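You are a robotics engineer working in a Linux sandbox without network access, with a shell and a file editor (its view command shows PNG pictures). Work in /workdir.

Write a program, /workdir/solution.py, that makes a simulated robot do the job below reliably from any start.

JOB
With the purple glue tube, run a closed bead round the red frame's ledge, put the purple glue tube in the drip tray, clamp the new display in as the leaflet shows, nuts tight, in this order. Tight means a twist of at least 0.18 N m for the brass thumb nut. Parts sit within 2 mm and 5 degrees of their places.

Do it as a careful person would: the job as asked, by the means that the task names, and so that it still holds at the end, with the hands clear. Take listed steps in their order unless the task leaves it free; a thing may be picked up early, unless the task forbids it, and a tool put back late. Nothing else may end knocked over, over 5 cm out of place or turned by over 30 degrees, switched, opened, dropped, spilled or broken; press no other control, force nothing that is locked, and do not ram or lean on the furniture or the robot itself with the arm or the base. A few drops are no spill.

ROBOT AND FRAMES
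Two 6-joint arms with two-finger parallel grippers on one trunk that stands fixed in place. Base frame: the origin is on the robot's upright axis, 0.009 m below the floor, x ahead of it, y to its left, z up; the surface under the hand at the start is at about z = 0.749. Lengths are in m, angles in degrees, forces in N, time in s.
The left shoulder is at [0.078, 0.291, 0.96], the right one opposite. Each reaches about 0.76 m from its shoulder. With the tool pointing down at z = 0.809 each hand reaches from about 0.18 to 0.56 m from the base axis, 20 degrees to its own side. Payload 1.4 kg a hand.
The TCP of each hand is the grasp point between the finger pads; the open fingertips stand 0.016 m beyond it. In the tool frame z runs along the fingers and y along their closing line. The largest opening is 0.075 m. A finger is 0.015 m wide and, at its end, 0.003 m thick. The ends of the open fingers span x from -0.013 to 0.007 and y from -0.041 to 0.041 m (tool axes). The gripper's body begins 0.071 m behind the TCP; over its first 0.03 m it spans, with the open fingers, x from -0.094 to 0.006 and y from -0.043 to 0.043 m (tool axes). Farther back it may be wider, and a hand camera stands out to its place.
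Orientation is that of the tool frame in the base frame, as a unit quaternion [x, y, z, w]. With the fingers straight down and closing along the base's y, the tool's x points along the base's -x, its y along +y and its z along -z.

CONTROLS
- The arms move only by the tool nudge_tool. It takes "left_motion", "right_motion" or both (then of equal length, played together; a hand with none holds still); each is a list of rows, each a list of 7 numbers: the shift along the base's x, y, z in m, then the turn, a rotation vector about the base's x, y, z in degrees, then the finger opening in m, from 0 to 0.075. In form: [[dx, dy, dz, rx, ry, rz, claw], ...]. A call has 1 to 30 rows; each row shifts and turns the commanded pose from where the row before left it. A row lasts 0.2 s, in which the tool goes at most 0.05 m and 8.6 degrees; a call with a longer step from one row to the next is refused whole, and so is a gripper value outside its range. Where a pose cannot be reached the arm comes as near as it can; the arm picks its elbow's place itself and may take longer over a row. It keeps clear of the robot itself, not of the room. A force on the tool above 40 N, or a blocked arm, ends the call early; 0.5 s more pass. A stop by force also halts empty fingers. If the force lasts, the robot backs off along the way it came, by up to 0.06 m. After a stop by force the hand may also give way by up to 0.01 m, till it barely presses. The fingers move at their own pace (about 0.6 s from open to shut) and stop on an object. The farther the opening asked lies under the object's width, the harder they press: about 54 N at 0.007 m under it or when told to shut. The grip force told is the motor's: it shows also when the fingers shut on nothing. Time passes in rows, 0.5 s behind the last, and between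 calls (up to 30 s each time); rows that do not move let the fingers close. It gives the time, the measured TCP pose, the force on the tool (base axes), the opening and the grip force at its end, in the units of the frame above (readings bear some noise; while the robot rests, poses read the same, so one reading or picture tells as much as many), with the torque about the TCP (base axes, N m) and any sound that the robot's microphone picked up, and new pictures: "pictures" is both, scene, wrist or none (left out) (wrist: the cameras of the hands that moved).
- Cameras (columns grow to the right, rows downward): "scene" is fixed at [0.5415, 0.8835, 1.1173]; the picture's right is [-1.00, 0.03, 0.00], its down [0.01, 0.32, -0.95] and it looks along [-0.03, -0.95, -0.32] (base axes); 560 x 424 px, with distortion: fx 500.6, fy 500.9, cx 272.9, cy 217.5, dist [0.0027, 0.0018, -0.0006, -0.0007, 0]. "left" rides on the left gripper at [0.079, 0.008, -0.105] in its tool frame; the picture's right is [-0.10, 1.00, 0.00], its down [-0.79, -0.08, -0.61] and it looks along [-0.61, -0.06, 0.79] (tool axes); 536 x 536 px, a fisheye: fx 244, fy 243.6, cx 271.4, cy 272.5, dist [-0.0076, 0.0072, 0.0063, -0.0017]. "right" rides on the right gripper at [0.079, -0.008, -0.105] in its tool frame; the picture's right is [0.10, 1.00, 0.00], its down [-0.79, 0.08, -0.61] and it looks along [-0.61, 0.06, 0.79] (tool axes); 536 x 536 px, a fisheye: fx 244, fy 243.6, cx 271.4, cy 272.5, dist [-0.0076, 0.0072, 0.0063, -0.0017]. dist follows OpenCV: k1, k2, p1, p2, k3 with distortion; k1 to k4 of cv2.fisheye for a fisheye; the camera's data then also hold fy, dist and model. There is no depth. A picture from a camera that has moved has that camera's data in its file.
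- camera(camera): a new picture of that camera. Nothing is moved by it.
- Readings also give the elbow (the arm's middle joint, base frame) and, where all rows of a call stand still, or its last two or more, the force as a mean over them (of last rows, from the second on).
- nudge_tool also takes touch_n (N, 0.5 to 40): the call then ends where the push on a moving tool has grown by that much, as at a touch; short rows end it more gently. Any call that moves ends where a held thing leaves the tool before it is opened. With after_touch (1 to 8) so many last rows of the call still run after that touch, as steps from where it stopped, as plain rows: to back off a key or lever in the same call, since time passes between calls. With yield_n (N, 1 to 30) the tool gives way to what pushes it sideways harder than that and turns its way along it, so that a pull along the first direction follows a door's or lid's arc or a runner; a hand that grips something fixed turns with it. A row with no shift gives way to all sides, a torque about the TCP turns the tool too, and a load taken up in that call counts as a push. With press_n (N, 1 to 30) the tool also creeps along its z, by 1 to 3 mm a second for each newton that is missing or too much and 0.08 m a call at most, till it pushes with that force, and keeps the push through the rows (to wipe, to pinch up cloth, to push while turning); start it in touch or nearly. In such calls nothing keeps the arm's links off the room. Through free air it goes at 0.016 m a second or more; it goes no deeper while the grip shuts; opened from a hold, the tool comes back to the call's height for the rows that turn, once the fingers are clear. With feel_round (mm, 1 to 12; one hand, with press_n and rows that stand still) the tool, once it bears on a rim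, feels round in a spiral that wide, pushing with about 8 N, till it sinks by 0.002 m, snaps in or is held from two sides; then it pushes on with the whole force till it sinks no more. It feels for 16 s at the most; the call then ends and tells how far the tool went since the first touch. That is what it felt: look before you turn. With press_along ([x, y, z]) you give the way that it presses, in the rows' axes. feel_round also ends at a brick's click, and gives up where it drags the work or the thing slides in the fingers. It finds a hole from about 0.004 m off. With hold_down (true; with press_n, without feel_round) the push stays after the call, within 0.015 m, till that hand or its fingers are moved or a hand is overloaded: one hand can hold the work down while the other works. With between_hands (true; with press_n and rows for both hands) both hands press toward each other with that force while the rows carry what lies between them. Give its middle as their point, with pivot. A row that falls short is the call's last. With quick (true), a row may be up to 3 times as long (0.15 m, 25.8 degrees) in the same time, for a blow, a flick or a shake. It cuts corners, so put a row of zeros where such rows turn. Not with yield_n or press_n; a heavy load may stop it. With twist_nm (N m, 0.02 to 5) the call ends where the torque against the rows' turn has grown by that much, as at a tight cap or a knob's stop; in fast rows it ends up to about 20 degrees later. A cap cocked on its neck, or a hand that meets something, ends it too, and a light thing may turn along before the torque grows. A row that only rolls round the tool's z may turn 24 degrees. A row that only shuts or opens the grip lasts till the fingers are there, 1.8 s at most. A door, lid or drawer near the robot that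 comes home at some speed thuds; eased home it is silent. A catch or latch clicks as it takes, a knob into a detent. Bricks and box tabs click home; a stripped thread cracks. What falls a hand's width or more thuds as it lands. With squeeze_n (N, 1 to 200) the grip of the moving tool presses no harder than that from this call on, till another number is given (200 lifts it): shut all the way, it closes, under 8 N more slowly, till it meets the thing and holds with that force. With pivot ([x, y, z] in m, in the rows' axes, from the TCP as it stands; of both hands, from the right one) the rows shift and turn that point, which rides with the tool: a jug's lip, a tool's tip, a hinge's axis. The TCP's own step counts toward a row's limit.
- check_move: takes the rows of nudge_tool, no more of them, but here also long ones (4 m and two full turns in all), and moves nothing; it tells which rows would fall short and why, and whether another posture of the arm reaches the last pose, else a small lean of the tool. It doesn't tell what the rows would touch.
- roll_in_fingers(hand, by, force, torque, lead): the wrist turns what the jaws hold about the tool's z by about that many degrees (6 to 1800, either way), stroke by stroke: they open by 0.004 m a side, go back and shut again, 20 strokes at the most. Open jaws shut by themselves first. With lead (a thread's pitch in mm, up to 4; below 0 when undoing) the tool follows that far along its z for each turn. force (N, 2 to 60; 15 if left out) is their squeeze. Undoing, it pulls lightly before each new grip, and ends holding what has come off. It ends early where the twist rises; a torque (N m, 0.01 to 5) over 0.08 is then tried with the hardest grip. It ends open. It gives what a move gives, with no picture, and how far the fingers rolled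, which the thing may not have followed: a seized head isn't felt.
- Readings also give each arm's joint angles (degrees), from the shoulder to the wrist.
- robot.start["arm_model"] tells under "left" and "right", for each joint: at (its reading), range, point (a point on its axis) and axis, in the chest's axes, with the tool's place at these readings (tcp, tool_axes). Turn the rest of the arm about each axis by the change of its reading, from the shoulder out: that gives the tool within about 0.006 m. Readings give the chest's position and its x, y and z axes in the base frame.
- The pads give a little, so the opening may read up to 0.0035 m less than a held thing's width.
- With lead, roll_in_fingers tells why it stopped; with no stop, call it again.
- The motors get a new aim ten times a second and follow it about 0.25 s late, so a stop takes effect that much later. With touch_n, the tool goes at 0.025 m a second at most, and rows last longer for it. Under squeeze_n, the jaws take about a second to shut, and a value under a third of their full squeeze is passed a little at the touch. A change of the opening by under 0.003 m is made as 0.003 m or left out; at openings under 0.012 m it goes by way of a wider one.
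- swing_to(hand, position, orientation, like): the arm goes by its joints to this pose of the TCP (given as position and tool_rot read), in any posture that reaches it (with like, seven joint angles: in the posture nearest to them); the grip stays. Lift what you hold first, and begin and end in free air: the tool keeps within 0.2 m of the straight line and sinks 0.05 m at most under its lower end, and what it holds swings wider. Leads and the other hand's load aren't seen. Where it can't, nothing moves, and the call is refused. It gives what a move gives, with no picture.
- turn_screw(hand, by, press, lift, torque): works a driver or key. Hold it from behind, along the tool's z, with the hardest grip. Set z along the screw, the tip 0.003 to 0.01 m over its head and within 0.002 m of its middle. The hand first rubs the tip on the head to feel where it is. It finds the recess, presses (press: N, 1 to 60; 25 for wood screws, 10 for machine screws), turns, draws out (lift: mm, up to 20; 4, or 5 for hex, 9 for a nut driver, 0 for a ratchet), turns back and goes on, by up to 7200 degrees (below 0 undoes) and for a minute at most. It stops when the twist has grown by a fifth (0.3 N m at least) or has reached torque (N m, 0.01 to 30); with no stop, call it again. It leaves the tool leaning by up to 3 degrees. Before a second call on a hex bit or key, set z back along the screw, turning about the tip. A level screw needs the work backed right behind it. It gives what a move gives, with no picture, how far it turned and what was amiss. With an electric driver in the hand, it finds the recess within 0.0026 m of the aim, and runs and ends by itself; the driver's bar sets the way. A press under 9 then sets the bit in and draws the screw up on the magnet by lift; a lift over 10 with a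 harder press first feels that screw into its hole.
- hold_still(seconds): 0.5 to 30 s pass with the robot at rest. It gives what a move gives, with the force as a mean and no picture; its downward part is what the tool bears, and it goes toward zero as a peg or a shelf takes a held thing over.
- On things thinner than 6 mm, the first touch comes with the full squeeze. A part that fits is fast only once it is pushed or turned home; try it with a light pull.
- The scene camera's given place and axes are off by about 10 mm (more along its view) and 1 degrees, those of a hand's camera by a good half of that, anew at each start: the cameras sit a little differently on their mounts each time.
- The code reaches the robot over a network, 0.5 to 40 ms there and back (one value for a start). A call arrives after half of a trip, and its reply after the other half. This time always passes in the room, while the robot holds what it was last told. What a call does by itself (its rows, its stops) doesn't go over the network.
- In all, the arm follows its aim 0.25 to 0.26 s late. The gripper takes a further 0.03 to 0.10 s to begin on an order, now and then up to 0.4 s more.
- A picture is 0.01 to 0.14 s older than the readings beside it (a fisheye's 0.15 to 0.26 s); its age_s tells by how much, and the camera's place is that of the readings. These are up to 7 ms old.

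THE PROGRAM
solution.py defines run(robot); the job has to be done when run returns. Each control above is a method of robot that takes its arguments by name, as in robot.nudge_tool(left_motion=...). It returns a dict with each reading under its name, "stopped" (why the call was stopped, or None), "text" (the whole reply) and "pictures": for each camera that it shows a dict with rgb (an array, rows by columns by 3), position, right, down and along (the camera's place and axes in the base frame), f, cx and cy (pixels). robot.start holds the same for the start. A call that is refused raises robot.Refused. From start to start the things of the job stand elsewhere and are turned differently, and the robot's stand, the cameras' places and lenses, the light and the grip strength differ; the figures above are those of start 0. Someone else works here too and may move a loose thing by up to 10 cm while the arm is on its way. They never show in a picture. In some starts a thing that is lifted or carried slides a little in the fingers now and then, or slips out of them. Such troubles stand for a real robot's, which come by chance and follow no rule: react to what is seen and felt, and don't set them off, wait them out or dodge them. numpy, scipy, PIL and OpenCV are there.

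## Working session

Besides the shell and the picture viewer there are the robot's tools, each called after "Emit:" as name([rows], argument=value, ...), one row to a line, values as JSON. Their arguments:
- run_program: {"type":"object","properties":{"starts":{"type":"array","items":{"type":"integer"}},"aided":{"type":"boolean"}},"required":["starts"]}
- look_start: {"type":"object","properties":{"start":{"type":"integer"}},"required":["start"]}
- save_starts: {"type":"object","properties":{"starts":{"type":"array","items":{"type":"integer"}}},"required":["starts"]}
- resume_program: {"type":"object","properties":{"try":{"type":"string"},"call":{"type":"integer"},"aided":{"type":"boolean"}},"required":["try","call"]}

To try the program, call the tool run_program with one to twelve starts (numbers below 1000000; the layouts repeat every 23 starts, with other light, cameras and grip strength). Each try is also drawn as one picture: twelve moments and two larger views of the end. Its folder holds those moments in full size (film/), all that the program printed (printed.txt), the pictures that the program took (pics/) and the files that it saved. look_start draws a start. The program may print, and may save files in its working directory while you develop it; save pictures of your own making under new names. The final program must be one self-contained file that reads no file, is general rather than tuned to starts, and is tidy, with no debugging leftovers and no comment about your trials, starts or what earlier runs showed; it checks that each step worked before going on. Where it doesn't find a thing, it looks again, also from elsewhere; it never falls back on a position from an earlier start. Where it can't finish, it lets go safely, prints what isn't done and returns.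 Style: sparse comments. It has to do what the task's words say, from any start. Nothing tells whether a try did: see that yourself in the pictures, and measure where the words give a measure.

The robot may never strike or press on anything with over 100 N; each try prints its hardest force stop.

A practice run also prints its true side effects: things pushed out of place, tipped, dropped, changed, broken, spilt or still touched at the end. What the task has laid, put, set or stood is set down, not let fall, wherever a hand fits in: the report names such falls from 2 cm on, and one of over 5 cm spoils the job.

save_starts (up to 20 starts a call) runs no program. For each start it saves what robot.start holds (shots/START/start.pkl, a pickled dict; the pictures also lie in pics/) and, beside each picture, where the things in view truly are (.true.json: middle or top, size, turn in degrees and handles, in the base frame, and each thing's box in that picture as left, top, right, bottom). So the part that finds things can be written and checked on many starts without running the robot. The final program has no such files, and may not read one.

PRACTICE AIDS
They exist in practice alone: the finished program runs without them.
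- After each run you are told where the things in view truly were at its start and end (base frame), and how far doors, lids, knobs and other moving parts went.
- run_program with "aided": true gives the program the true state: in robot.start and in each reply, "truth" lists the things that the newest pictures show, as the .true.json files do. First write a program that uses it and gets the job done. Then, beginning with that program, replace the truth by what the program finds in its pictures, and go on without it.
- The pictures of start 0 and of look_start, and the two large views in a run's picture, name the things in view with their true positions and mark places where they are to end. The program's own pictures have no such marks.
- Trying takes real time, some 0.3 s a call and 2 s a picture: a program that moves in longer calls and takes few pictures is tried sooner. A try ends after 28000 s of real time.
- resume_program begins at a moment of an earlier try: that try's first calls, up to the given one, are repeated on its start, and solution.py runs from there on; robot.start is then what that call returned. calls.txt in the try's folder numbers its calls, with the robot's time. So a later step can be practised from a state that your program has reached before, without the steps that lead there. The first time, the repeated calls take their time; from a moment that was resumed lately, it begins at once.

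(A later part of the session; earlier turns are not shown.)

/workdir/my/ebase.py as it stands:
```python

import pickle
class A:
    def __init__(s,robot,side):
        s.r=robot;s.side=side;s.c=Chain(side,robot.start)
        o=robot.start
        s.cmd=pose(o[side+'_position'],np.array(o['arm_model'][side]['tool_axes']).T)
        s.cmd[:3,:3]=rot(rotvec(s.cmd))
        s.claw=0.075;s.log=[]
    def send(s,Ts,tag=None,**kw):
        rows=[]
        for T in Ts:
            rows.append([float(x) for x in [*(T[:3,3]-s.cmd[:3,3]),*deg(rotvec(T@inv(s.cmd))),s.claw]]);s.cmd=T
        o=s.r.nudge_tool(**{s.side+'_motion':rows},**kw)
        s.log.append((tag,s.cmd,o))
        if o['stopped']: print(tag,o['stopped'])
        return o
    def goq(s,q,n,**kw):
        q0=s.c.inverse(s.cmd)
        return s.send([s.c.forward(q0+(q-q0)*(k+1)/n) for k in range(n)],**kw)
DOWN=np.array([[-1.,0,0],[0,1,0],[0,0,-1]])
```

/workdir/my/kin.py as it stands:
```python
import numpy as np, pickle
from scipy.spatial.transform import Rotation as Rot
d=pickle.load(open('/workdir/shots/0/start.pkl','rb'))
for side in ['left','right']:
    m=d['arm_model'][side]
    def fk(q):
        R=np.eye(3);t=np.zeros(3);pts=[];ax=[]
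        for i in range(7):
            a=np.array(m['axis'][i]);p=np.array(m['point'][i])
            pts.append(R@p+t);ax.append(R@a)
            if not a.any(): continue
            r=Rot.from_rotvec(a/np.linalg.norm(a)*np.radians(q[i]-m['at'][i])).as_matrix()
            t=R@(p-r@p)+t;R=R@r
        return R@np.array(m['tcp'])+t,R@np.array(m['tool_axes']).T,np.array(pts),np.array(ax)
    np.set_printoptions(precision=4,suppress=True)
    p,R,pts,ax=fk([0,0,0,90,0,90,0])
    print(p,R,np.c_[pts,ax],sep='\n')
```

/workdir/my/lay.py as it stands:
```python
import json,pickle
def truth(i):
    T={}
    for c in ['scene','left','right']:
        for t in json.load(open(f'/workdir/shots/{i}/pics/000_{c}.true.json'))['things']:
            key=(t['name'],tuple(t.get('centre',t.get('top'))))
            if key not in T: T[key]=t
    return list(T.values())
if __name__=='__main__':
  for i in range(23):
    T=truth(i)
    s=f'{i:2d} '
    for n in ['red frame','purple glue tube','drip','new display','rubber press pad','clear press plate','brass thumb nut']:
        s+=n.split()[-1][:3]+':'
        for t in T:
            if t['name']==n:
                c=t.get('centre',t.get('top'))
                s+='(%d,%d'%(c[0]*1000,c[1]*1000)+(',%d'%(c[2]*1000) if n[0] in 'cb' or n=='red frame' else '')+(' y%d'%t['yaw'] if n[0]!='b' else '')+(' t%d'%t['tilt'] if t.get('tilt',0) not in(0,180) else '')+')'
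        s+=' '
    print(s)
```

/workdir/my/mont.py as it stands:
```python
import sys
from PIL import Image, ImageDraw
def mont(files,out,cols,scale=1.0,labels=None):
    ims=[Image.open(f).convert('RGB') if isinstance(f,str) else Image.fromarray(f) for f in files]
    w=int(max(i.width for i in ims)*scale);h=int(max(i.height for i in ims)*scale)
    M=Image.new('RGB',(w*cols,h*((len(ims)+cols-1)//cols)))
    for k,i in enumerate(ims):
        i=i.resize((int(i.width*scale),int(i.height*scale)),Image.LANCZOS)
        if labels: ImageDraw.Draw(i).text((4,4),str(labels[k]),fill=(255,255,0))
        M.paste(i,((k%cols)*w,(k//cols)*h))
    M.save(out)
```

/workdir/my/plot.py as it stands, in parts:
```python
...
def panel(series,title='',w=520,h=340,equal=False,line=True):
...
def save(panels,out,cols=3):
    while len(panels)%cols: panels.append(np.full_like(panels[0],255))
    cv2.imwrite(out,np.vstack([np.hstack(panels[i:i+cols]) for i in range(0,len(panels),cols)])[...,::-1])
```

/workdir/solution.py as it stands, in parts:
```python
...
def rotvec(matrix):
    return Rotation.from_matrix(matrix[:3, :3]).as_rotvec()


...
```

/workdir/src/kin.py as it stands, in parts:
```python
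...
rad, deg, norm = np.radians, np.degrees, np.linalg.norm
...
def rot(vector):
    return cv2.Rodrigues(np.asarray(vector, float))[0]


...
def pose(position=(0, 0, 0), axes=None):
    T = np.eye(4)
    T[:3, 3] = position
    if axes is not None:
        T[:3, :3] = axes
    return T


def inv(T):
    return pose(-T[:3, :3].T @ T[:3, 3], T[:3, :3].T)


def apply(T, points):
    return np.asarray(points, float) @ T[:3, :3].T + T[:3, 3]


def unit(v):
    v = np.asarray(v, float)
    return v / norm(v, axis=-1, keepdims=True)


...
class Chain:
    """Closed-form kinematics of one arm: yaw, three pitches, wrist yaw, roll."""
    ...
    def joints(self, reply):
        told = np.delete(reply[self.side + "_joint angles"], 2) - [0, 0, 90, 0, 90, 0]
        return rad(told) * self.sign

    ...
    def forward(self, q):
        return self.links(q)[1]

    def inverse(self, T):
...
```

```bash
cd /workdir; cat > my/t3.py <<'E'
import pickle,sys
sys.path.insert(0,'my')
from plot import *
exec(open('src/kin.py').read())
np.set_printoptions(precision=2,suppress=True,linewidth=170)
st,log=pickle.load(open(f'runs/{sys.argv[1]}/log.pkl','rb'))
c=Chain('left',st)
G={}
for l in log:
    if l[0][0]=='dith': G.setdefault(l[0],[]).append(np.r_[deg(c.joints(l[2])-c.inverse(l[1])),(l[2]['left_position']-l[1][:3,3])*1000,l[2]['left_contact_force']])
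for k,v in G.items(): print(k,'\n',np.mean(v,0),'\n',np.std(v,0))
A=[];B=[]
for i,l in enumerate(log):
    if l[0][0]=='pulse': A.append(l[0][1]);B.append(deg(c.joints(l[2])-c.joints(log[i-1][2])))
A=np.array(A);B=np.array(B)
if len(A): save([panel([(A[:,j],B[:,j])],f'j{j}',line=False) for j in range(6)],'my/m0.png')
print([round(log[i][2]['clock']-log[i-1][2]['clock'],1) for i in range(2,140,14)])
E
python3 my/t3.py 005_start3
```

```text
('dith', 1.6, 0.6, 12, 1) 
 [-0.14 -0.24  0.39  0.11 -0.03 -0.13 -2.51 -0.45 -0.08 -1.07  0.6  -0.09] 
 [0.18 0.48 0.32 0.18 0.29 0.28 2.07 1.54 3.77 1.01 0.82 0.6 ]
('dith', 2.0, 0.6, 28, 1) 
 [-0.04  0.08  0.16  0.04 -0.05 -0.   -1.41 -0.1  -1.16 -0.52  0.28 -0.06] 
 [0.17 0.26 0.17 0.11 0.21 0.17 1.33 1.43 1.88 0.95 0.61 0.54]
('dith', 1.5, 0.7, 28, 1) 
 [-0.08  0.19 -0.15  0.31  0.07  0.02 -0.82 -0.15 -0.73 -1.18  0.49 -0.05] 
 [0.18 0.45 0.27 0.21 0.24 0.23 1.28 1.79 3.11 1.21 0.75 0.68]
('dith', 1.5, 0.6, 14, 2) 
 [-0.1   0.44 -0.03  0.04  0.05 -0.17 -0.95 -0.58 -2.78  0.09 -0.13 -0.19] 
 [0.07 0.11 0.2  0.09 0.07 0.07 0.95 0.51 0.89 0.86 0.55 0.58]
('dith', 2.6, 1.0, 20, 1) 
 [-0.15 -0.01  0.19  0.04  0.11 -0.29 -1.45 -0.72 -0.6  -1.09  0.56 -0.19] 
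 [0.13 0.12 0.16 0.1  0.15 0.17 0.85 0.96 0.51 1.1  0.63 0.43]
[3.1, 3.2, 6.3, 6.4, 6.3, 6.3, 6.3, 6.4, 4.8, 4.7]
```

View /workdir/my/m0.png

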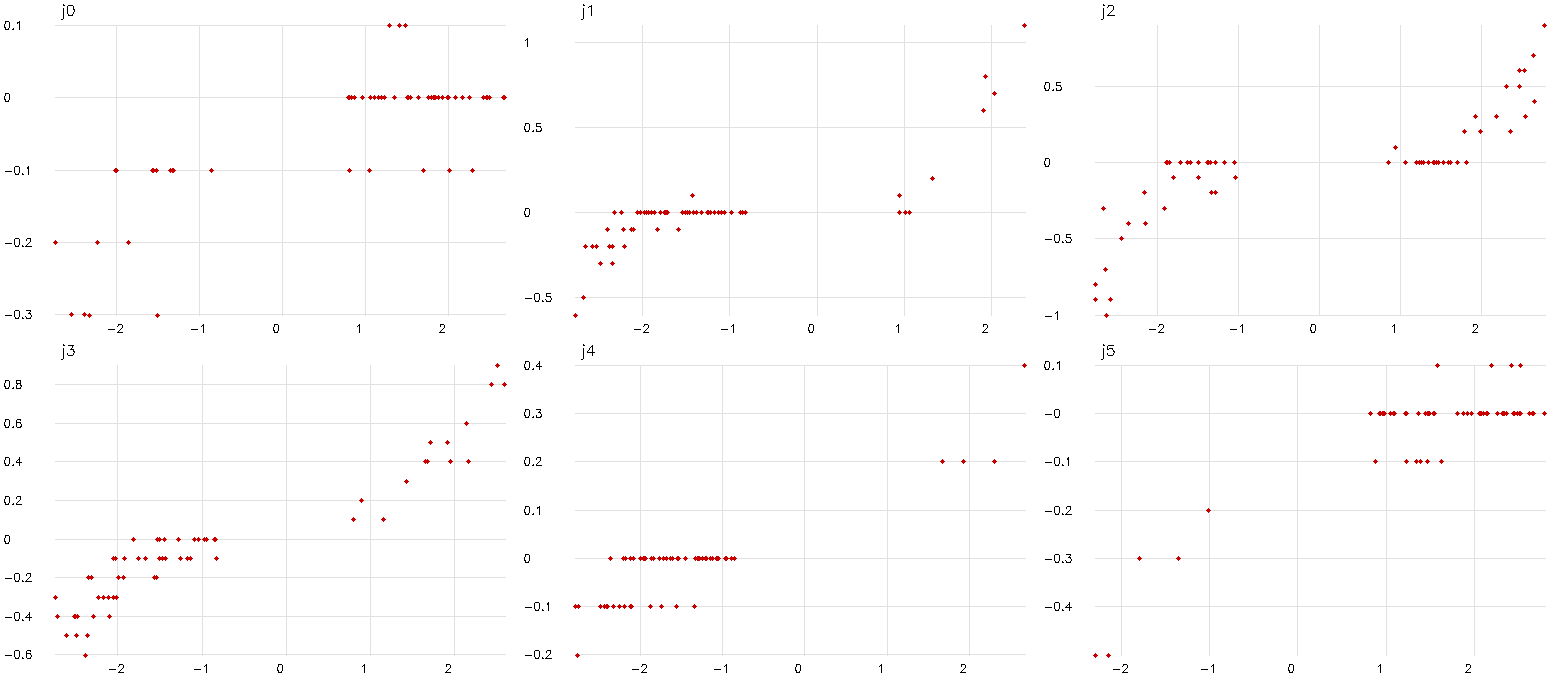

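```bash
cd /workdir && python3 - <<'E'
import cv2,numpy as np
for i in range(32):
    s=''
    for c in ['left','right','scene']:
        g=cv2.imread(f'shots/{i}/pics/000_{c}.png').astype(np.float32).mean(2)[100:400,120:420]
        a=np.hypot(*np.gradient(g));b=np.hypot(*np.gradient(cv2.GaussianBlur(g,(0,0),2)))
        m=b>np.percentile(b,98);n=np.median(abs(g-cv2.blur(g,(3,3))))
        s+=f' {c} sharp {a[m].mean()/b[m].mean():.2f} noise {n:.2f} mean {g.mean():.0f}|'
    print(i,s)
E
cat > my/e3.py <<'E'
def ori(az,tilt,side=0): return rot(Z*rad(az))@rot(-Y*rad(tilt))@rot(X*rad(side))@DOWN
G=np.array([[0,-.04,.016],[0,.04,.016],[.095,0,-.09],[-.1,.06,-.06],[-.1,-.06,-.06],[0,.07,-.06],[0,-.07,-.06],[-.1,0,-.06],[-.05,.05,-.03],[-.05,-.05,-.03],[0,0,0]])
def run(robot):
    tr={t['name']:t for t in robot.start['truth']}
    f=np.array(tr['red frame']['centre']);tube=np.array(tr['purple glue tube']['centre'])
    arms={s:A(robot,s) for s in['left','right']}
    def park(a): 
        s=1 if a.side=='left' else -1
        T=a.cmd.copy();T[2,3]=max(T[2,3],0.95)
        if a.c.inverse(T) is not None: a.goq(a.c.inverse(T),6,tag='up')
        a.goq(a.c.inverse(pose((0.25,0.38*s,0.98),ori(20*s,5))),25,tag='park')
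    park(arms['right'])
    rng=np.random.default_rng(1)
    for side,N in [('left',30),('right',22)]:
        a=arms[side]
        def free(T):
            P=apply(T,G)
            return P[:,2].min()>f[2]+0.055 and not np.any((norm(P[:,:2]-tube[:2],axis=1)<0.06)&(P[:,2]<tube[2]+0.1))
        k=0
        while k<N:
            R=ori(rng.uniform(-130,130),rng.uniform(-10,35),rng.uniform(-20,20))
            tgt=f if k<N-8 else np.array(tr[(['new display','rubber press pad'][k%2] if side=='left' else 'clear press plate')]['centre'])
            p=tgt+[*rng.uniform(-.1,.1,2),rng.uniform(0.04,0.16)]
            T=pose(p,R);q=a.c.inverse(T)
            if q is None or (q<a.c.LOW+.05).any() or (q>a.c.HIGH-.05).any() or q[2]<-1.0: continue
            v=unit(apply(inv(T),tgt)-[.08,0,-.105])
            if v@unit([-.3,0,.95])<np.cos(rad(20)): continue
            q0=a.c.inverse(a.cmd)
            if not all(free(a.c.forward(q0+(q-q0)*t)) for t in np.linspace(.1,1,10)): continue
            n=int(min(27,max(6,deg(abs(q-q0).sum())/7)))
            a.claw=[0.075,0.075,0.05,0.025,0.0][k%5]
            try: a.send([a.c.forward(q0+(q-q0)*(i+1)/n) for i in range(n)]+[T]*3,tag='view',pictures='both' if k%4==0 else 'wrist')
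            except robot.Refused as e: print(e); a.cmd=a.c.forward(q0)
            k+=1
        park(a)
    pickle.dump((robot.start,{s:arms[s].log for s in arms}),open('log.pkl','wb'))
E
cat src/kin.py my/ebase.py my/e3.py > solution.py
```

```text
0  left sharp 1.96 noise 0.63 mean 69| right sharp 1.99 noise 0.93 mean 59| scene sharp 2.29 noise 1.04 mean 85|
1  left sharp 2.05 noise 0.96 mean 73| right sharp 1.89 noise 0.78 mean 57| scene sharp 2.05 noise 0.74 mean 72|
2  left sharp 1.77 noise 0.59 mean 67| right sharp 1.98 noise 0.67 mean 61| scene sharp 1.81 noise 1.11 mean 69|
3  left sharp 1.86 noise 1.48 mean 65| right sharp 1.94 noise 0.85 mean 59| scene sharp 2.35 noise 1.37 mean 78|
4  left sharp 1.82 noise 1.15 mean 63| right sharp 1.84 noise 1.26 mean 62| scene sharp 2.13 noise 0.81 mean 80|
5  left sharp 1.88 noise 0.74 mean 65| right sharp 1.97 noise 0.67 mean 63| scene sharp 2.26 noise 1.44 mean 90|
6  left sharp 1.80 noise 1.30 mean 70| right sharp 1.93 noise 0.52 mean 46| scene sharp 2.33 noise 0.74 mean 72|
7  left sharp 1.91 noise 0.74 mean 72| right sharp 1.66 noise 0.93 mean 72| scene sharp 2.40 noise 1.30 mean 97|
8  left sharp 1.96 noise 0.96 mean 68| right sharp 1.89 noise 0.96 mean 48| scene sharp 2.36 noise 1.00 mean 77|
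9  left sharp 1.84 noise 1.52 mean 64| right sharp 1.86 noise 0.89 mean 64| scene sharp 2.06 noise 0.85 mean 82|
10  left sharp 2.05 noise 1.44 mean 63| right sharp 1.98 noise 0.67 mean 65| scene sharp 2.29 noise 1.59 mean 74|
11  left sharp 1.75 noise 0.67 mean 66| right sharp 1.73 noise 0.70 mean 53| scene sharp 1.90 noise 1.74 mean 80|
12  left sharp 1.75 noise 0.63 mean 62| right sharp 1.80 noise 0.81 mean 58| scene sharp 2.40 noise 1.26 mean 94|
13  left sharp 1.76 noise 1.07 mean 73| right sharp 1.81 noise 0.63 mean 69| scene sharp 1.96 noise 0.89 mean 91|
14  left sharp 1.81 noise 0.89 mean 70| right sharp 2.16 noise 1.07 mean 74| scene sharp 2.13 noise 1.67 mean 83|
15  left sharp 2.00 noise 1.07 mean 72| right sharp 1.85 noise 0.89 mean 68| scene sharp 2.48 noise 0.85 mean 88|
16  left sharp 1.58 noise 0.67 mean 77| right sharp 1.78 noise 0.59 mean 66| scene sharp 2.26 noise 0.89 mean 66|
17  left sharp 2.18 noise 1.11 mean 67| right sharp 1.98 noise 0.52 mean 57| scene sharp 2.39 noise 0.85 mean 58|
18  left sharp 1.81 noise 0.56 mean 62| right sharp 2.04 noise 0.85 mean 55| scene sharp 2.13 noise 1.63 mean 77|
19  left sharp 2.01 noise 1.26 mean 73| right sharp 1.94 noise 1.37 mean 59| scene sharp 2.06 noise 1.30 mean 73|
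20  left sharp 1.60 noise 0.96 mean 85| right sharp 1.84 noise 0.59 mean 64| scene sharp 2.03 noise 1.15 mean 84|
21  left sharp 1.90 noise 0.85 mean 75| right sharp 1.86 noise 0.56 mean 73| scene sharp 2.11 noise 1.00 mean 77|
22  left sharp 1.96 noise 0.93 mean 82| right sharp 1.76 noise 0.44 mean 70| scene sharp 2.40 noise 1.67 mean 90|
23  left sharp 1.68 noise 0.59 mean 65| right sharp 1.71 noise 0.63 mean 56| scene sharp 2.00 noise 0.85 mean 80|
24  left sharp 1.76 noise 1.15 mean 70| right sharp 1.70 noise 0.85 mean 61| scene sharp 1.99 noise 1.59 mean 73|
25  left sharp 1.95 noise 0.78 mean 72| right sharp 1.68 noise 0.96 mean 75| scene sharp 1.97 noise 0.78 mean 97|
26  left sharp 1.85 noise 1.26 mean 61| right sharp 1.84 noise 1.19 mean 53| scene sharp 2.28 noise 1.59 mean 84|
27  left sharp 1.93 noise 1.56 mean 71| right sharp 1.86 noise 0.56 mean 71| scene sharp 2.11 noise 0.81 mean 67|
28  left sharp 2.06 noise 0.70 mean 65| right sharp 2.06 noise 1.04 mean 61| scene sharp 2.33 noise 1.70 mean 91|
29  left sharp 1.82 noise 1.41 mean 80| right sharp 1.75 noise 0.93 mean 70| scene sharp 2.48 noise 1.37 mean 77|
30  left sharp 1.86 noise 0.67 mean 41| right sharp 1.61 noise 0.52 mean 59| scene sharp 2.22 noise 1.00 mean 83|
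31  left sharp 2.08 noise 1.59 mean 72| right sharp 1.95 noise 0.63 mean 56| scene sharp 2.21 noise 0.74 mean 78|
```

Emit:
run_program(starts=[17,21,1,16], aided=true)

```text
start 17: the program ran to its end; ended at 288 s after 58 calls; force stops 0; side effects: none; picture: runs/006_start17/film.png
truly, at the start (base frame, m): purple glue tube middle [0.671, -0.072, 0.829], turned -5.0 degrees; red frame middle [0.487, -0.005, 0.755], turned -177.0 degrees; drip top [0.643, 0.126, 0.744], turned 82.0 degrees; new display middle [0.386, 0.244, 0.753], turned 176.0 degrees; rubber press pad middle [0.491, 0.236, 0.757], turned -94.0 degrees; clear press plate middle [0.465, -0.221, 0.769], turned -91.0 degrees; brass thumb nut middle [0.407, 0.017, 0.749], turned -108.0 degrees; brass thumb nut middle [0.397, -0.372, 0.747], turned 88.0 degrees; brass thumb nut middle [0.399, 0.075, 0.747], turned 113.0 degrees; brass thumb nut middle [0.387, -0.092, 0.747], turned -61.0 degrees; display rest middle [0.436, 0.24, 0.746], turned -94.0 degrees; clamp rest middle [0.581, -0.258, 0.746], turned -89.0 degrees; drip tray middle [0.643, 0.126, 0.749], turned 82.0 degrees; glue stand middle [0.671, -0.072, 0.771], turned -95.0 degrees
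truly, at the end (base frame, m): purple glue tube middle [0.671, -0.072, 0.829], turned -5.0 degrees; red frame middle [0.487, -0.005, 0.755], turned -177.0 degrees; drip top [0.643, 0.126, 0.744], turned 82.0 degrees; new display middle [0.386, 0.244, 0.753], turned 176.0 degrees; rubber press pad middle [0.491, 0.236, 0.757], turned -94.0 degrees; clear press plate middle [0.465, -0.221, 0.769], turned -91.0 degrees; brass thumb nut middle [0.407, 0.017, 0.749], turned -108.0 degrees; brass thumb nut middle [0.397, -0.372, 0.747], turned 88.0 degrees; brass thumb nut middle [0.399, 0.075, 0.747], turned 113.0 degrees; brass thumb nut middle [0.387, -0.092, 0.747], turned -61.0 degrees; display rest middle [0.436, 0.24, 0.746], turned -94.0 degrees; cleaning caddy middle [0.421, -0.553, 0.757], turned -87.0 degrees; teal mister middle [0.537, -0.468, 0.794], turned -87.0 degrees; yellow lens brush middle [0.531, -0.548, 0.792], turned -87.0 degrees; blue port board middle [0.521, 0.526, 0.755], turned -87.0 degrees; spares rest middle [0.519, 0.571, 0.746], turned -87.0 degrees

start 21: the program ran to its end; ended at 279 s after 58 calls; force stops 0; side effects: none; picture: runs/006_start21/film.png
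truly, at the start (base frame, m): purple glue tube middle [0.571, -0.009, 0.827], turned -19.0 degrees; red frame middle [0.411, 0.048, 0.754], turned -179.0 degrees; drip top [0.555, 0.175, 0.742], turned -73.0 degrees; new display middle [0.298, 0.295, 0.752], turned 179.0 degrees; rubber press pad middle [0.403, 0.293, 0.755], turned -91.0 degrees; clear press plate middle [0.541, -0.16, 0.768], turned 13.0 degrees; brass thumb nut middle [0.346, -0.326, 0.745], turned 74.0 degrees; brass thumb nut middle [0.286, -0.042, 0.745], turned 67.0 degrees; brass thumb nut middle [0.272, -0.234, 0.745], turned 43.0 degrees; brass thumb nut middle [0.314, 0.129, 0.745], turned 165.0 degrees; clamp rest middle [0.443, -0.187, 0.745], turned -93.0 degrees; display rest middle [0.348, 0.294, 0.745], turned -91.0 degrees; drip tray middle [0.555, 0.175, 0.747], turned -73.0 degrees; glue stand middle [0.571, -0.009, 0.769], turned -109.0 degrees; teal mister middle [0.448, -0.417, 0.793], turned -89.0 degrees; blue swab tube middle [0.548, -0.4, 0.779], turned -89.0 degrees
truly, at the end (base frame, m): purple glue tube middle [0.571, -0.009, 0.827], turned -19.0 degrees; red frame middle [0.411, 0.048, 0.754], turned -179.0 degrees; drip top [0.555, 0.175, 0.742], turned -73.0 degrees; new display middle [0.298, 0.295, 0.752], turned 179.0 degrees; rubber press pad middle [0.403, 0.293, 0.755], turned -91.0 degrees; clear press plate middle [0.541, -0.16, 0.768], turned 13.0 degrees; brass thumb nut middle [0.346, -0.326, 0.745], turned 74.0 degrees; brass thumb nut middle [0.286, -0.042, 0.745], turned 67.0 degrees; brass thumb nut middle [0.272, -0.234, 0.745], turned 43.0 degrees; brass thumb nut middle [0.314, 0.129, 0.745], turned 165.0 degrees; display rest middle [0.348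, 0.294, 0.745], turned -91.0 degrees; cleaning caddy middle [0.329, -0.499, 0.755], turned -89.0 degrees; teal mister middle [0.448, -0.417, 0.793], turned -89.0 degrees; yellow lens brush middle [0.439, -0.497, 0.791], turned -89.0 degrees; orange squeegee middle [0.451, -0.572, 0.769], turned -69.0 degrees; blue swab tube middle [0.548, -0.4, 0.779], turned -89.0 degrees

start 1: the program ran to its end; ended at 298 s after 58 calls; force stops 0; side effects: none; picture: runs/006_start1/film.png
truly, at the start (base frame, m): purple glue tube middle [0.59, -0.012, 0.828], turned 0.0 degrees; red frame middle [0.446, -0.007, 0.755], turned 175.0 degrees; drip top [0.631, 0.168, 0.743], turned -95.0 degrees; new display middle [0.383, 0.225, 0.752], turned -172.0 degrees; rubber press pad middle [0.487, 0.24, 0.756], turned -82.0 degrees; clear press plate middle [0.521, -0.238, 0.769], turned -47.0 degrees; brass thumb nut middle [0.304, -0.279, 0.752], turned -144.0 degrees; brass thumb nut middle [0.334, -0.046, 0.746], turned 102.0 degrees; brass thumb nut middle [0.486, -0.397, 0.746], turned 94.0 degrees; brass thumb nut middle [0.265, -0.22, 0.746], turned -9.0 degrees; display rest middle [0.432, 0.232, 0.745], turned -82.0 degrees; clamp rest middle [0.441, -0.243, 0.745], turned -95.0 degrees; glue stand middle [0.59, -0.012, 0.77], turned -90.0 degrees; drip tray middle [0.631, 0.168, 0.748], turned -95.0 degrees; teal mister middle [0.437, -0.473, 0.793], turned -95.0 degrees; blue swab tube middle [0.538, -0.466, 0.78], turned -95.0 degrees
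truly, at the end (base frame, m): purple glue tube middle [0.59, -0.012, 0.828], turned 0.0 degrees; red frame middle [0.446, -0.007, 0.755], turned 175.0 degrees; drip top [0.631, 0.168, 0.743], turned -95.0 degrees; new display middle [0.383, 0.225, 0.752], turned -172.0 degrees; rubber press pad middle [0.487, 0.24, 0.756], turned -82.0 degrees; clear press plate middle [0.521, -0.238, 0.769], turned -47.0 degrees; brass thumb nut middle [0.304, -0.279, 0.752], turned -144.0 degrees; brass thumb nut middle [0.334, -0.046, 0.746], turned 102.0 degrees; brass thumb nut middle [0.486, -0.397, 0.746], turned 94.0 degrees; brass thumb nut middle [0.265, -0.22, 0.746], turned -9.0 degrees; teal mister middle [0.437, -0.473, 0.793], turned -95.0 degrees; cleaning caddy middle [0.311, -0.543, 0.756], turned -95.0 degrees; yellow lens brush middle [0.421, -0.552, 0.791], turned -95.0 degrees; display rest middle [0.432, 0.232, 0.745], turned -82.0 degrees; clamp rest middle [0.441, -0.243, 0.745], turned -95.0 degrees; blue swab tube middle [0.538, -0.466, 0.78], turned -95.0 degrees

start 16: the program ran to its end; ended at 294 s after 58 calls; force stops 0; side effects: none; picture: runs/006_start16/film.png
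truly, at the start (base frame, m): purple glue tube middle [0.556, -0.089, 0.828], turned -22.0 degrees; red frame middle [0.392, 0.015, 0.754], turned 175.0 degrees; drip top [0.592, 0.101, 0.743], turned -109.0 degrees; new display middle [0.347, 0.254, 0.752], turned -176.0 degrees; rubber press pad middle [0.452, 0.261, 0.756], turned -86.0 degrees; clear press plate middle [0.397, -0.209, 0.769], turned -99.0 degrees; brass thumb nut middle [0.308, -0.059, 0.749], turned -27.0 degrees; brass thumb nut middle [0.338, -0.347, 0.746], turned 145.0 degrees; brass thumb nut middle [0.586, -0.194, 0.746], turned 139.0 degrees; brass thumb nut middle [0.278, -0.181, 0.752], turned 30.0 degrees; clamp rest middle [0.343, -0.201, 0.745], turned -99.0 degrees; display rest middle [0.397, 0.258, 0.745], turned -86.0 degrees; glue stand middle [0.556, -0.089, 0.77], turned -112.0 degrees; teal mister middle [0.378, -0.451, 0.793], turned -95.0 degrees; blue swab tube middle [0.479, -0.445, 0.78], turned -95.0 degrees; drip tray middle [0.592, 0.101, 0.748], turned -109.0 degrees
truly, at the end (base frame, m): purple glue tube middle [0.556, -0.089, 0.828], turned -22.0 degrees; red frame middle [0.392, 0.015, 0.754], turned 175.0 degrees; drip top [0.592, 0.101, 0.743], turned -109.0 degrees; new display middle [0.347, 0.254, 0.752], turned -176.0 degrees; rubber press pad middle [0.452, 0.261, 0.756], turned -86.0 degrees; clear press plate middle [0.397, -0.209, 0.769], turned -99.0 degrees; brass thumb nut middle [0.308, -0.059, 0.749], turned -27.0 degrees; brass thumb nut middle [0.338, -0.347, 0.746], turned 145.0 degrees; brass thumb nut middle [0.586, -0.194, 0.746], turned 139.0 degrees; brass thumb nut middle [0.278, -0.181, 0.752], turned 30.0 degrees; teal mister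 middle [0.378, -0.451, 0.793], turned -95.0 degrees; yellow lens brush middle [0.361, -0.53, 0.791], turned -95.0 degrees; cleaning caddy middle [0.251, -0.519, 0.756], turned -95.0 degrees; display rest middle [0.397, 0.258, 0.745], turned -86.0 degrees; blue swab tube middle [0.479, -0.445, 0.78], turned -95.0 degrees; clamp rest middle [0.343, -0.201, 0.745], turned -99.0 degrees
```

```bash
cd /workdir; ls runs; python3 - <<'E'
import sys,pickle; sys.path.insert(0,'my')
from mont import mont
st,L=pickle.load(open('runs/006_start17/log.pkl','rb'))
ims=[l[2]['pictures'][s]['rgb'][::-1,::-1].copy() for s in L for l in L[s] if l[0]=='view']
mont(ims[:30:2]+ims[30::5],'my/m0.png',5,scale=0.62,labels=list(range(0,30,2))+list(range(30,60,5)))
E
```

```text
003_start0
004_start3
004_start5
005_start3
006_start1
006_start16
006_start17
006_start21
```

View /workdir/my/m0.png

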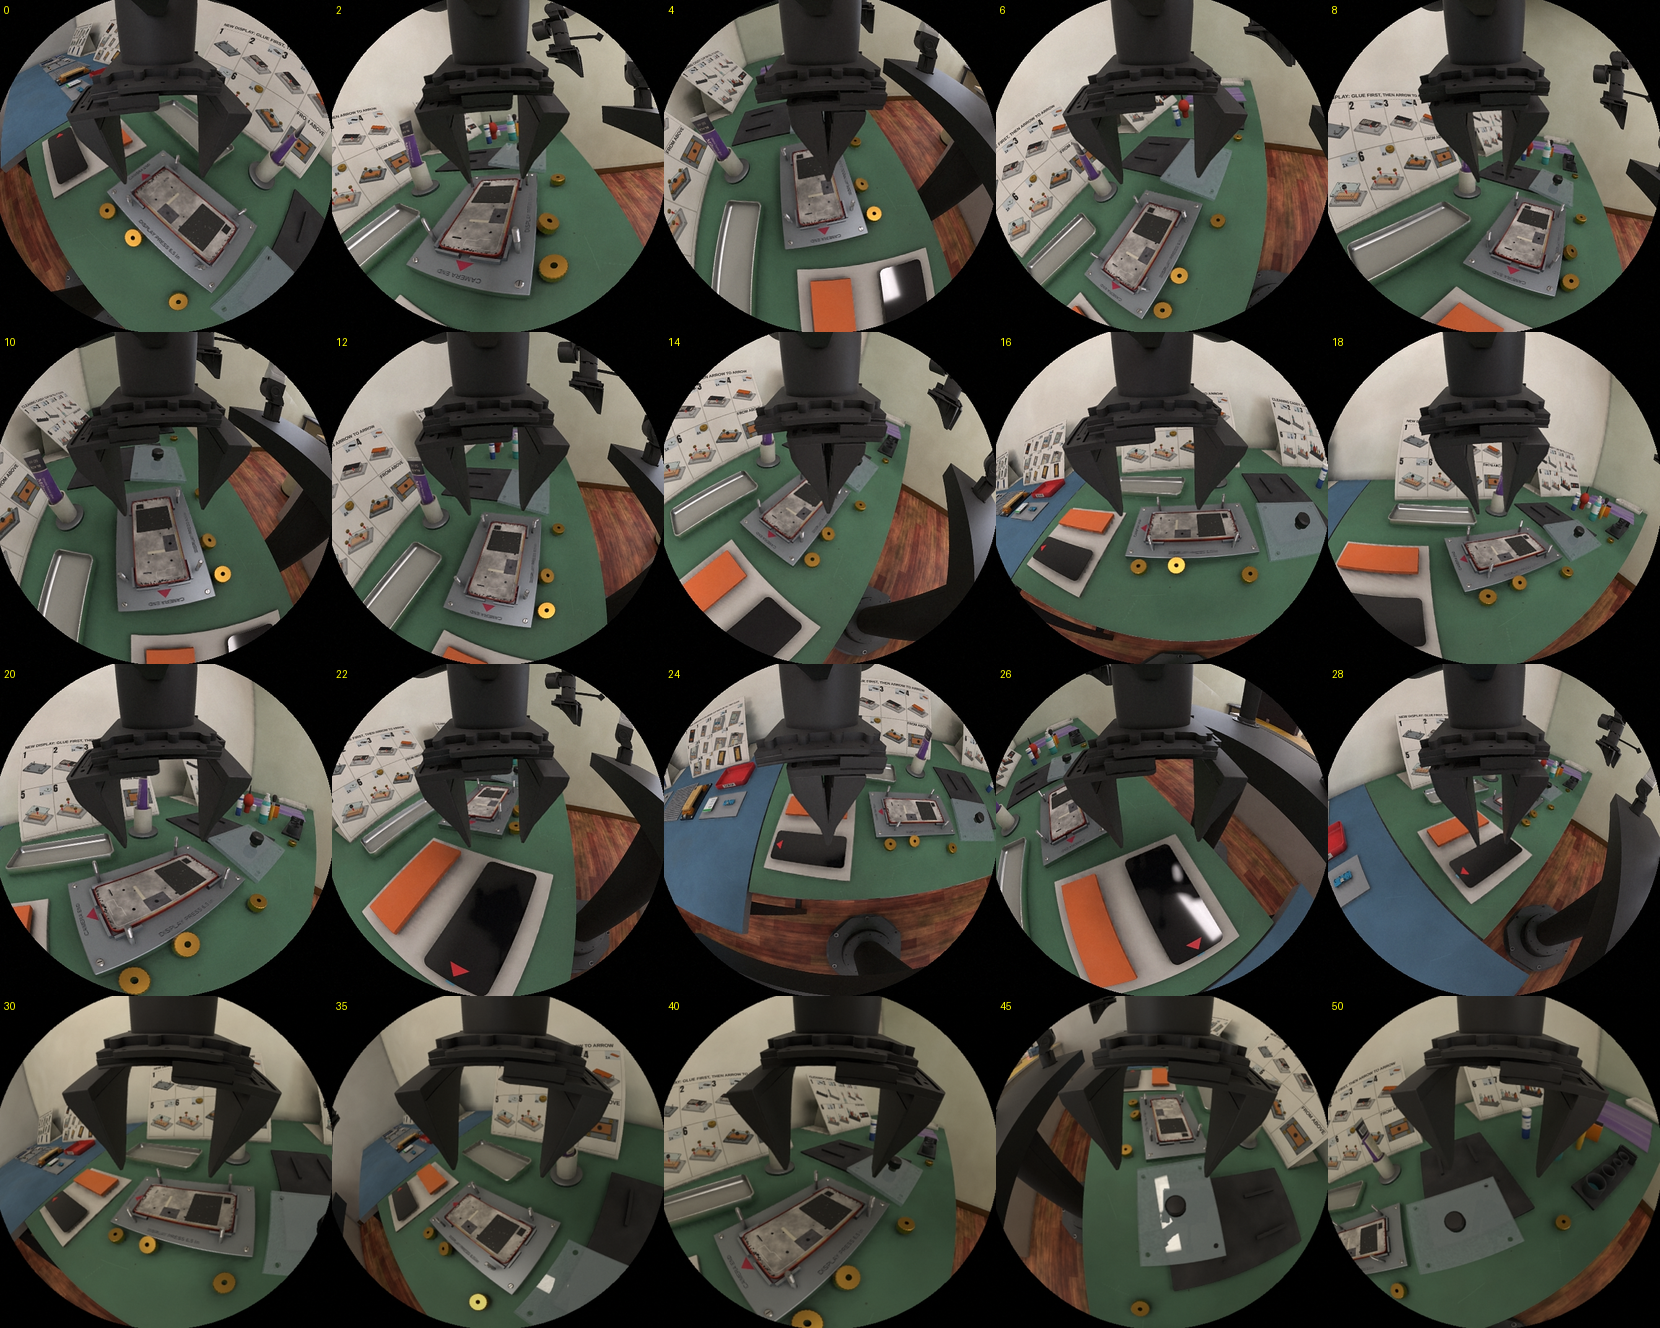

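```bash
cd /workdir
cat > src/cam.py <<'E'


# ----------------------------------------------------------------- cameras

class View:
    """One picture with its lens and the camera's pose as the robot reads it."""

    def __init__(self, picture):
        self.rgb = np.asarray(picture["rgb"], np.float32)
        axes = np.array([picture["right"], picture["down"], picture["along"]], float).T
        self.read = pose(picture["position"], rot(rotvec(axes)))
        self.focal = np.array([picture["f"], picture.get("fy", picture["f"])])
        self.centre = np.array([picture["cx"], picture["cy"]])
        self.dist = np.asarray(picture.get("dist", np.zeros(5)), float)
        self.fisheye = picture.get("model") == "fisheye"
        h, w = self.rgb.shape[:2]
        self.usable = np.zeros((h, w), np.uint8)
        self.usable[2:-2, 2:-2] = 1
        if self.fisheye:
            rows, cols = np.mgrid[:h, :w]
            self.usable[np.hypot(cols - self.centre[0], rows - self.centre[1]) > w / 2 - 3] = 0

    def _bend(self, t):
        k = self.dist
        if self.fisheye:
            return 1 + t ** 2 * (k[0] + t ** 2 * (k[1] + t ** 2 * (k[2] + t ** 2 * k[3])))
        return 1 + t ** 2 * (k[0] + t ** 2 * k[1])

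    def project(self, p):
        p = np.asarray(p, float)
        r = np.hypot(p[..., 0], p[..., 1]) + 1e-12
        t = np.minimum(np.arctan2(r, p[..., 2]), 1.4)
        if not self.fisheye:
            t = np.tan(t)
        return p[..., :2] * (t * self._bend(t) / r)[..., None] * self.focal + self.centre

    def ray(self, pixels):
        m = (np.asarray(pixels, float) - self.centre) / self.focal
        t = r = norm(m, axis=-1, keepdims=True) + 1e-12
        for _ in range(4):
            t = r / self._bend(t)
        if not self.fisheye:
            t = np.arctan(t)
        return np.concatenate([m / r * np.sin(t), np.cos(t)], -1)

    def sample(self, image, pixels, how=cv2.INTER_LINEAR):
        uv = np.asarray(pixels, np.float32)
        flat = uv.reshape(-1, uv.shape[-2], 2)
        return cv2.remap(image, flat, None, how).reshape(uv.shape[:-1] + image.shape[2:])

    def sees(self, pixels):
        return self.sample(self.usable, pixels, cv2.INTER_NEAREST) > 0
E
cat > my/com.py <<'E'
import pickle,sys
sys.path.insert(0,'/workdir/my')
from plot import *
from mont import mont
for f in ['kin','cam']: exec(open(f'/workdir/src/{f}.py').read())
np.set_printoptions(precision=2,suppress=True,linewidth=170)
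def ortho(v,T,w,h,res,z=0,how=cv2.INTER_CUBIC):
    # T: object->camera ; columns = -y, rows = -x
    yy,xx=np.meshgrid(-np.arange(-w/2,w/2+res/2,res),-np.arange(-h/2,h/2+res/2,res))
    return np.clip(v.sample(v.rgb,v.project(apply(T,np.stack([xx,yy,xx*0+z],-1))),how),0,255)
def load6(s):
    st,L=pickle.load(open(f'/workdir/runs/006_start{s}/log.pkl','rb'))
    V=[]
    for side in L:
        for l in L[side]:
            if l[0]=='view':
                v=View(l[2]['pictures'][side]);v.side=side;v.o=l[2];v.cmd=l[1];V.append(v)
    tr={t['name']:t for t in st['truth']}
    return st,V,tr
E
cat > my/t4.py <<'E'
exec(open('my/com.py').read())
ims=[]
for s in [17,21,1,16]:
    st,V,tr=load6(s)
    f=tr['red frame'];B=pose(np.array(f['centre'])+[0,0,.004],rot(Z*rad(f['yaw']+180)))
    for k in [0,10,20,40]:
        v=V[k]
        im=ortho(v,inv(v.read)@B,.28,.2,.0007).astype(np.uint8)
        cv2.rectangle(im,(200-111,143-51),(200+111,143+51),(255,255,0))
        ims.append(im)
mont(ims,'my/m0.png',4)
E
python3 my/t4.py
```

```text
(no output)
```

View /workdir/my/m0.png

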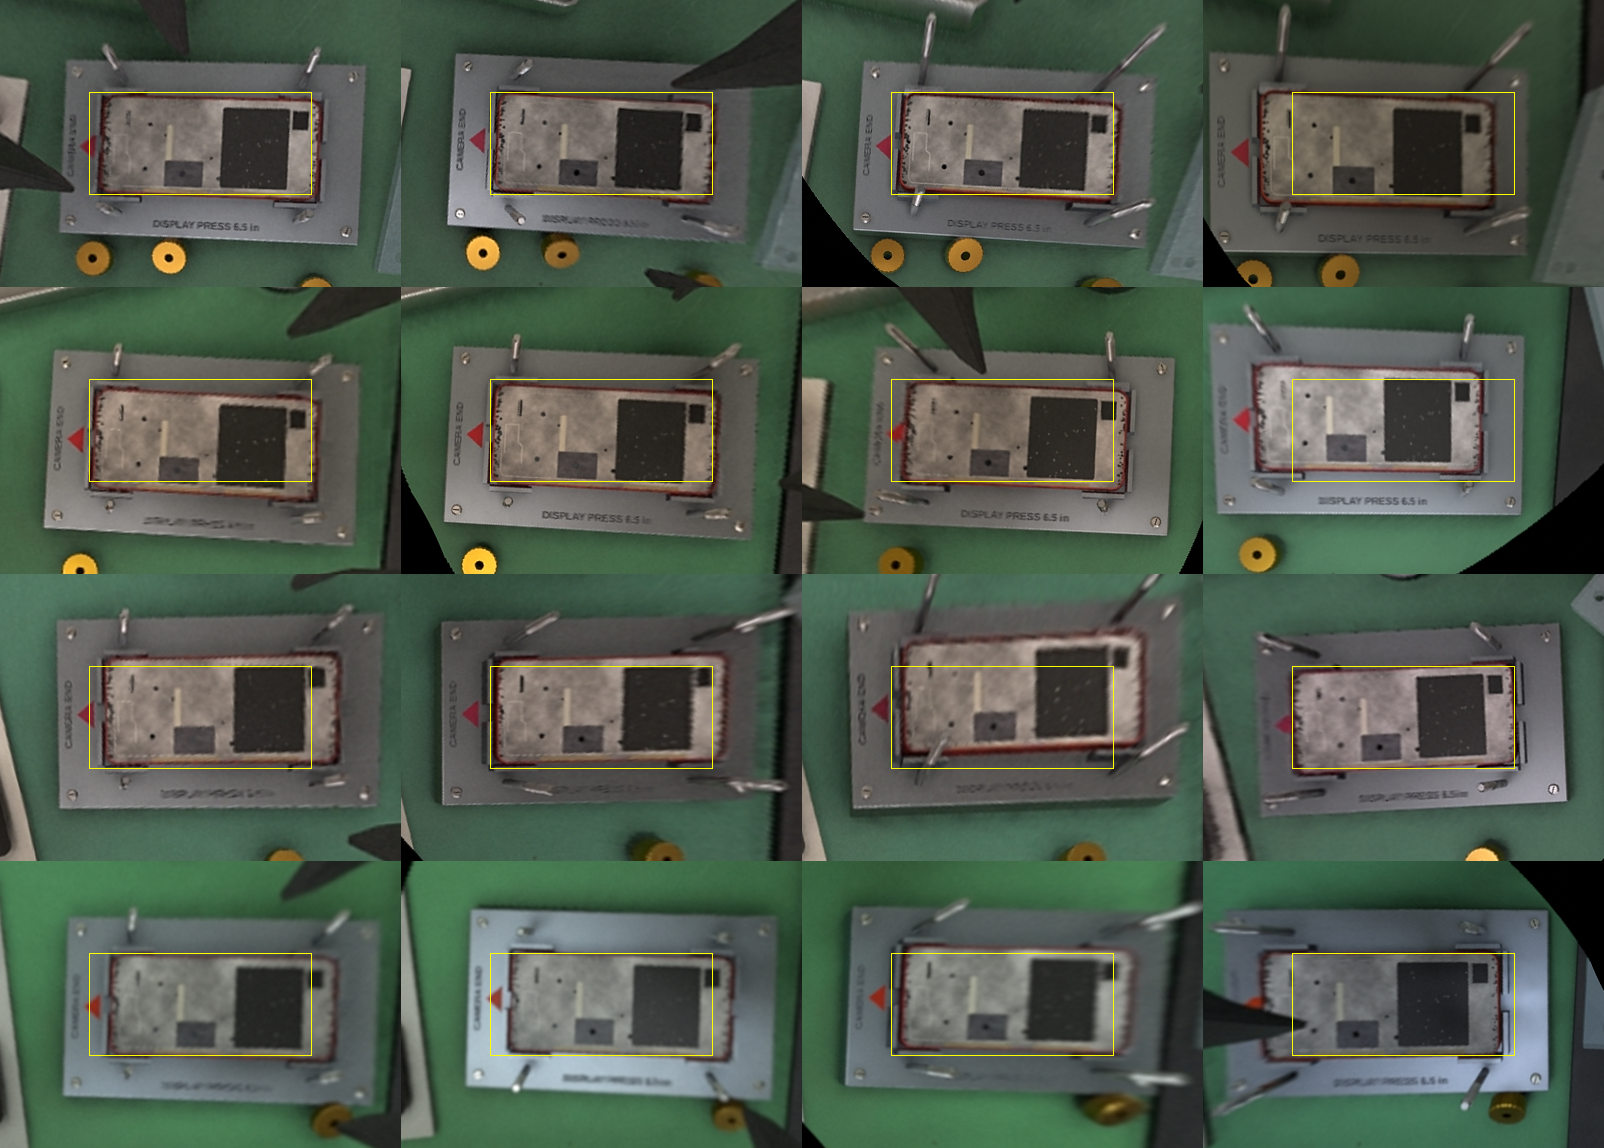

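```bash
cd /workdir && cat > my/t5.py <<'E'
exec(open('my/com.py').read())
st,V,tr=load6(17)
f=tr['red frame'];B=pose(np.array(f['centre'])+[0,0,.004],rot(Z*rad(f['yaw']+180)))
v=V[10]
T=inv(v.read)@B@pose((-.001,-.004,0),rot(Z*rad(-2.2)))
im=ortho(v,T,.24,.15,.00015).astype(np.uint8)
for y in range(-120,121,10): cv2.putText(im,str(y),(int((120-y)/.15)-8,12),0,.4,(255,255,0)); cv2.line(im,(int((120-y)/.15),14),(int((120-y)/.15),22),(255,255,0))
for x in range(-70,71,10): cv2.putText(im,str(x),(0,int((75-x)/.15)+4),0,.4,(255,255,0))
mont([im],'my/m0.png',1)
E
python3 my/t5.py
```

```text
(no output)
```

View /workdir/my/m0.png

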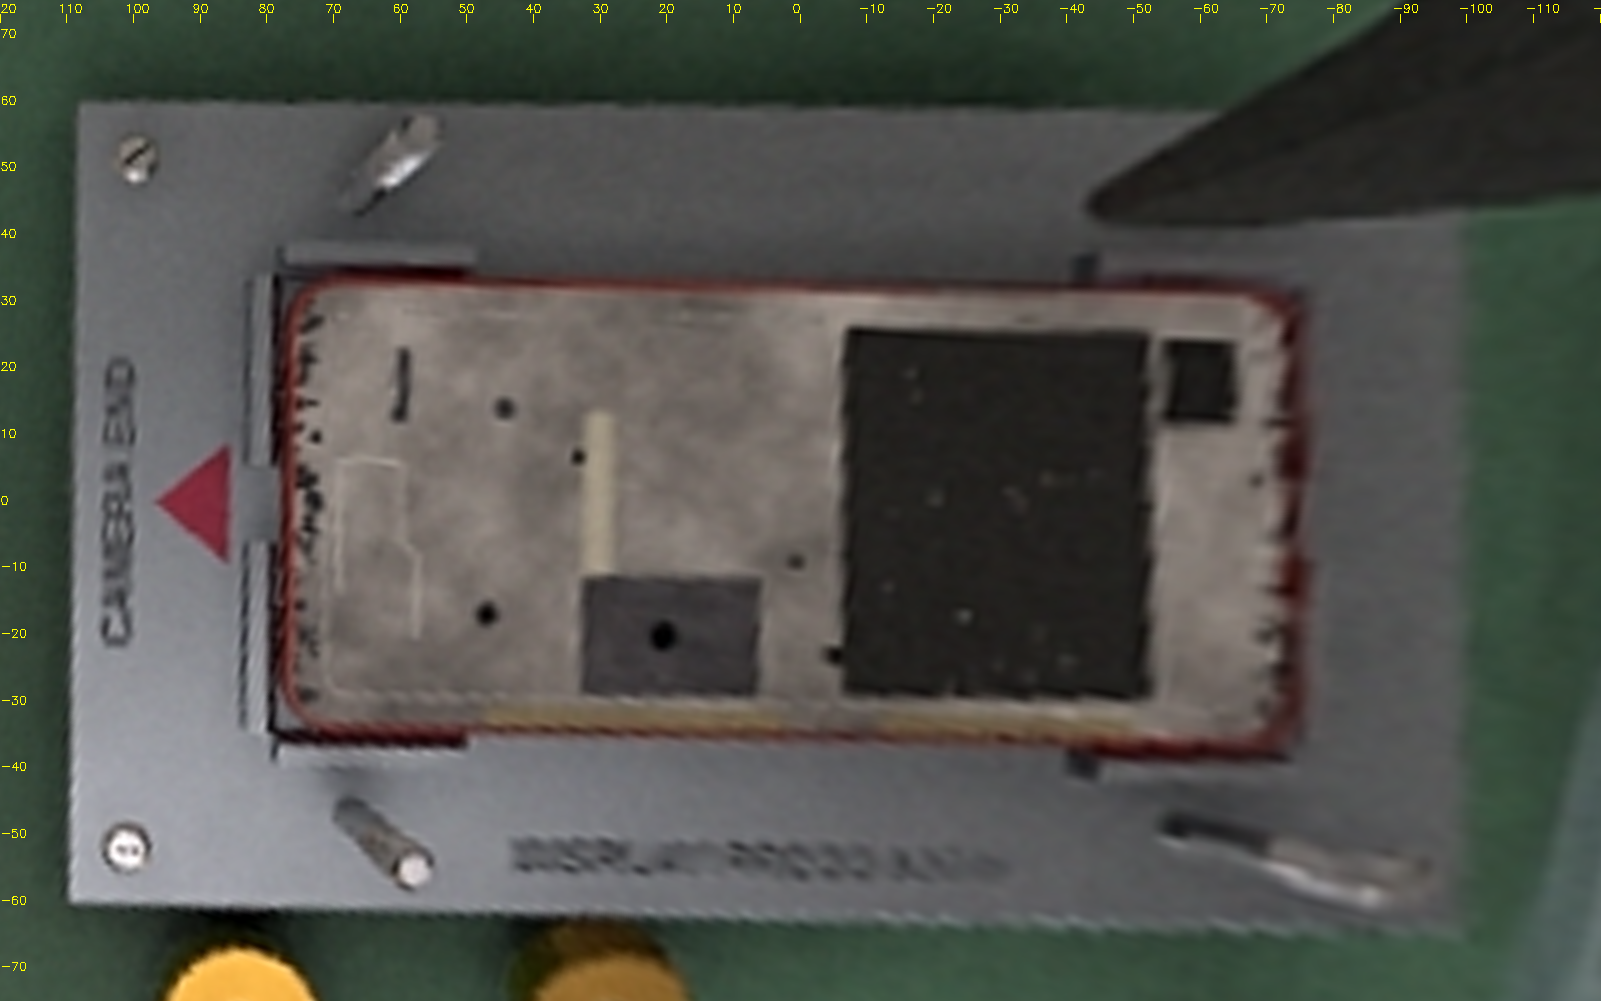

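```bash
cd /workdir && cat > my/t6.py <<'E'
exec(open('my/com.py').read())
st,V,tr=load6(17)
def grid(im,x0,y0,s,step=20):
    for x in range((x0//step+1)*step,x0+im.shape[1]//s,step):
        X_=int((x-x0+.5)*s);cv2.putText(im,str(x),(X_-12,12),0,.4,(255,255,0))
        for y in range((y0//step+1)*step,y0+im.shape[0]//s,step): cv2.circle(im,(X_,int((y-y0+.5)*s)),1,(255,255,0),-1)
    for y in range((y0//step+1)*step,y0+im.shape[0]//s,step): cv2.putText(im,str(y),(0,int((y-y0+.5)*s)+4),0,.4,(255,255,0))
    return im
ims=[]
print([v.o['left_opening'] for v in V[:10]])
for op in [.075,.025]:
    a=np.mean([v.rgb for v in V if v.side=='left' and abs(v.o['left_opening']-op)<.004],0)
    a=np.clip(a/110,0,1)**.8*255
    ims.append(grid(cv2.resize(a[225:450,90:490],None,fx=4,fy=4,interpolation=cv2.INTER_CUBIC).clip(0,255).astype(np.uint8),90,225,4))
mont(ims,'my/m0.png',1)
E
python3 my/t6.py
```

```text
[0.0749, 0.0749, 0.0502, 0.0251, 0.0, 0.0746, 0.0746, 0.0505, 0.0244, 0.0]
```

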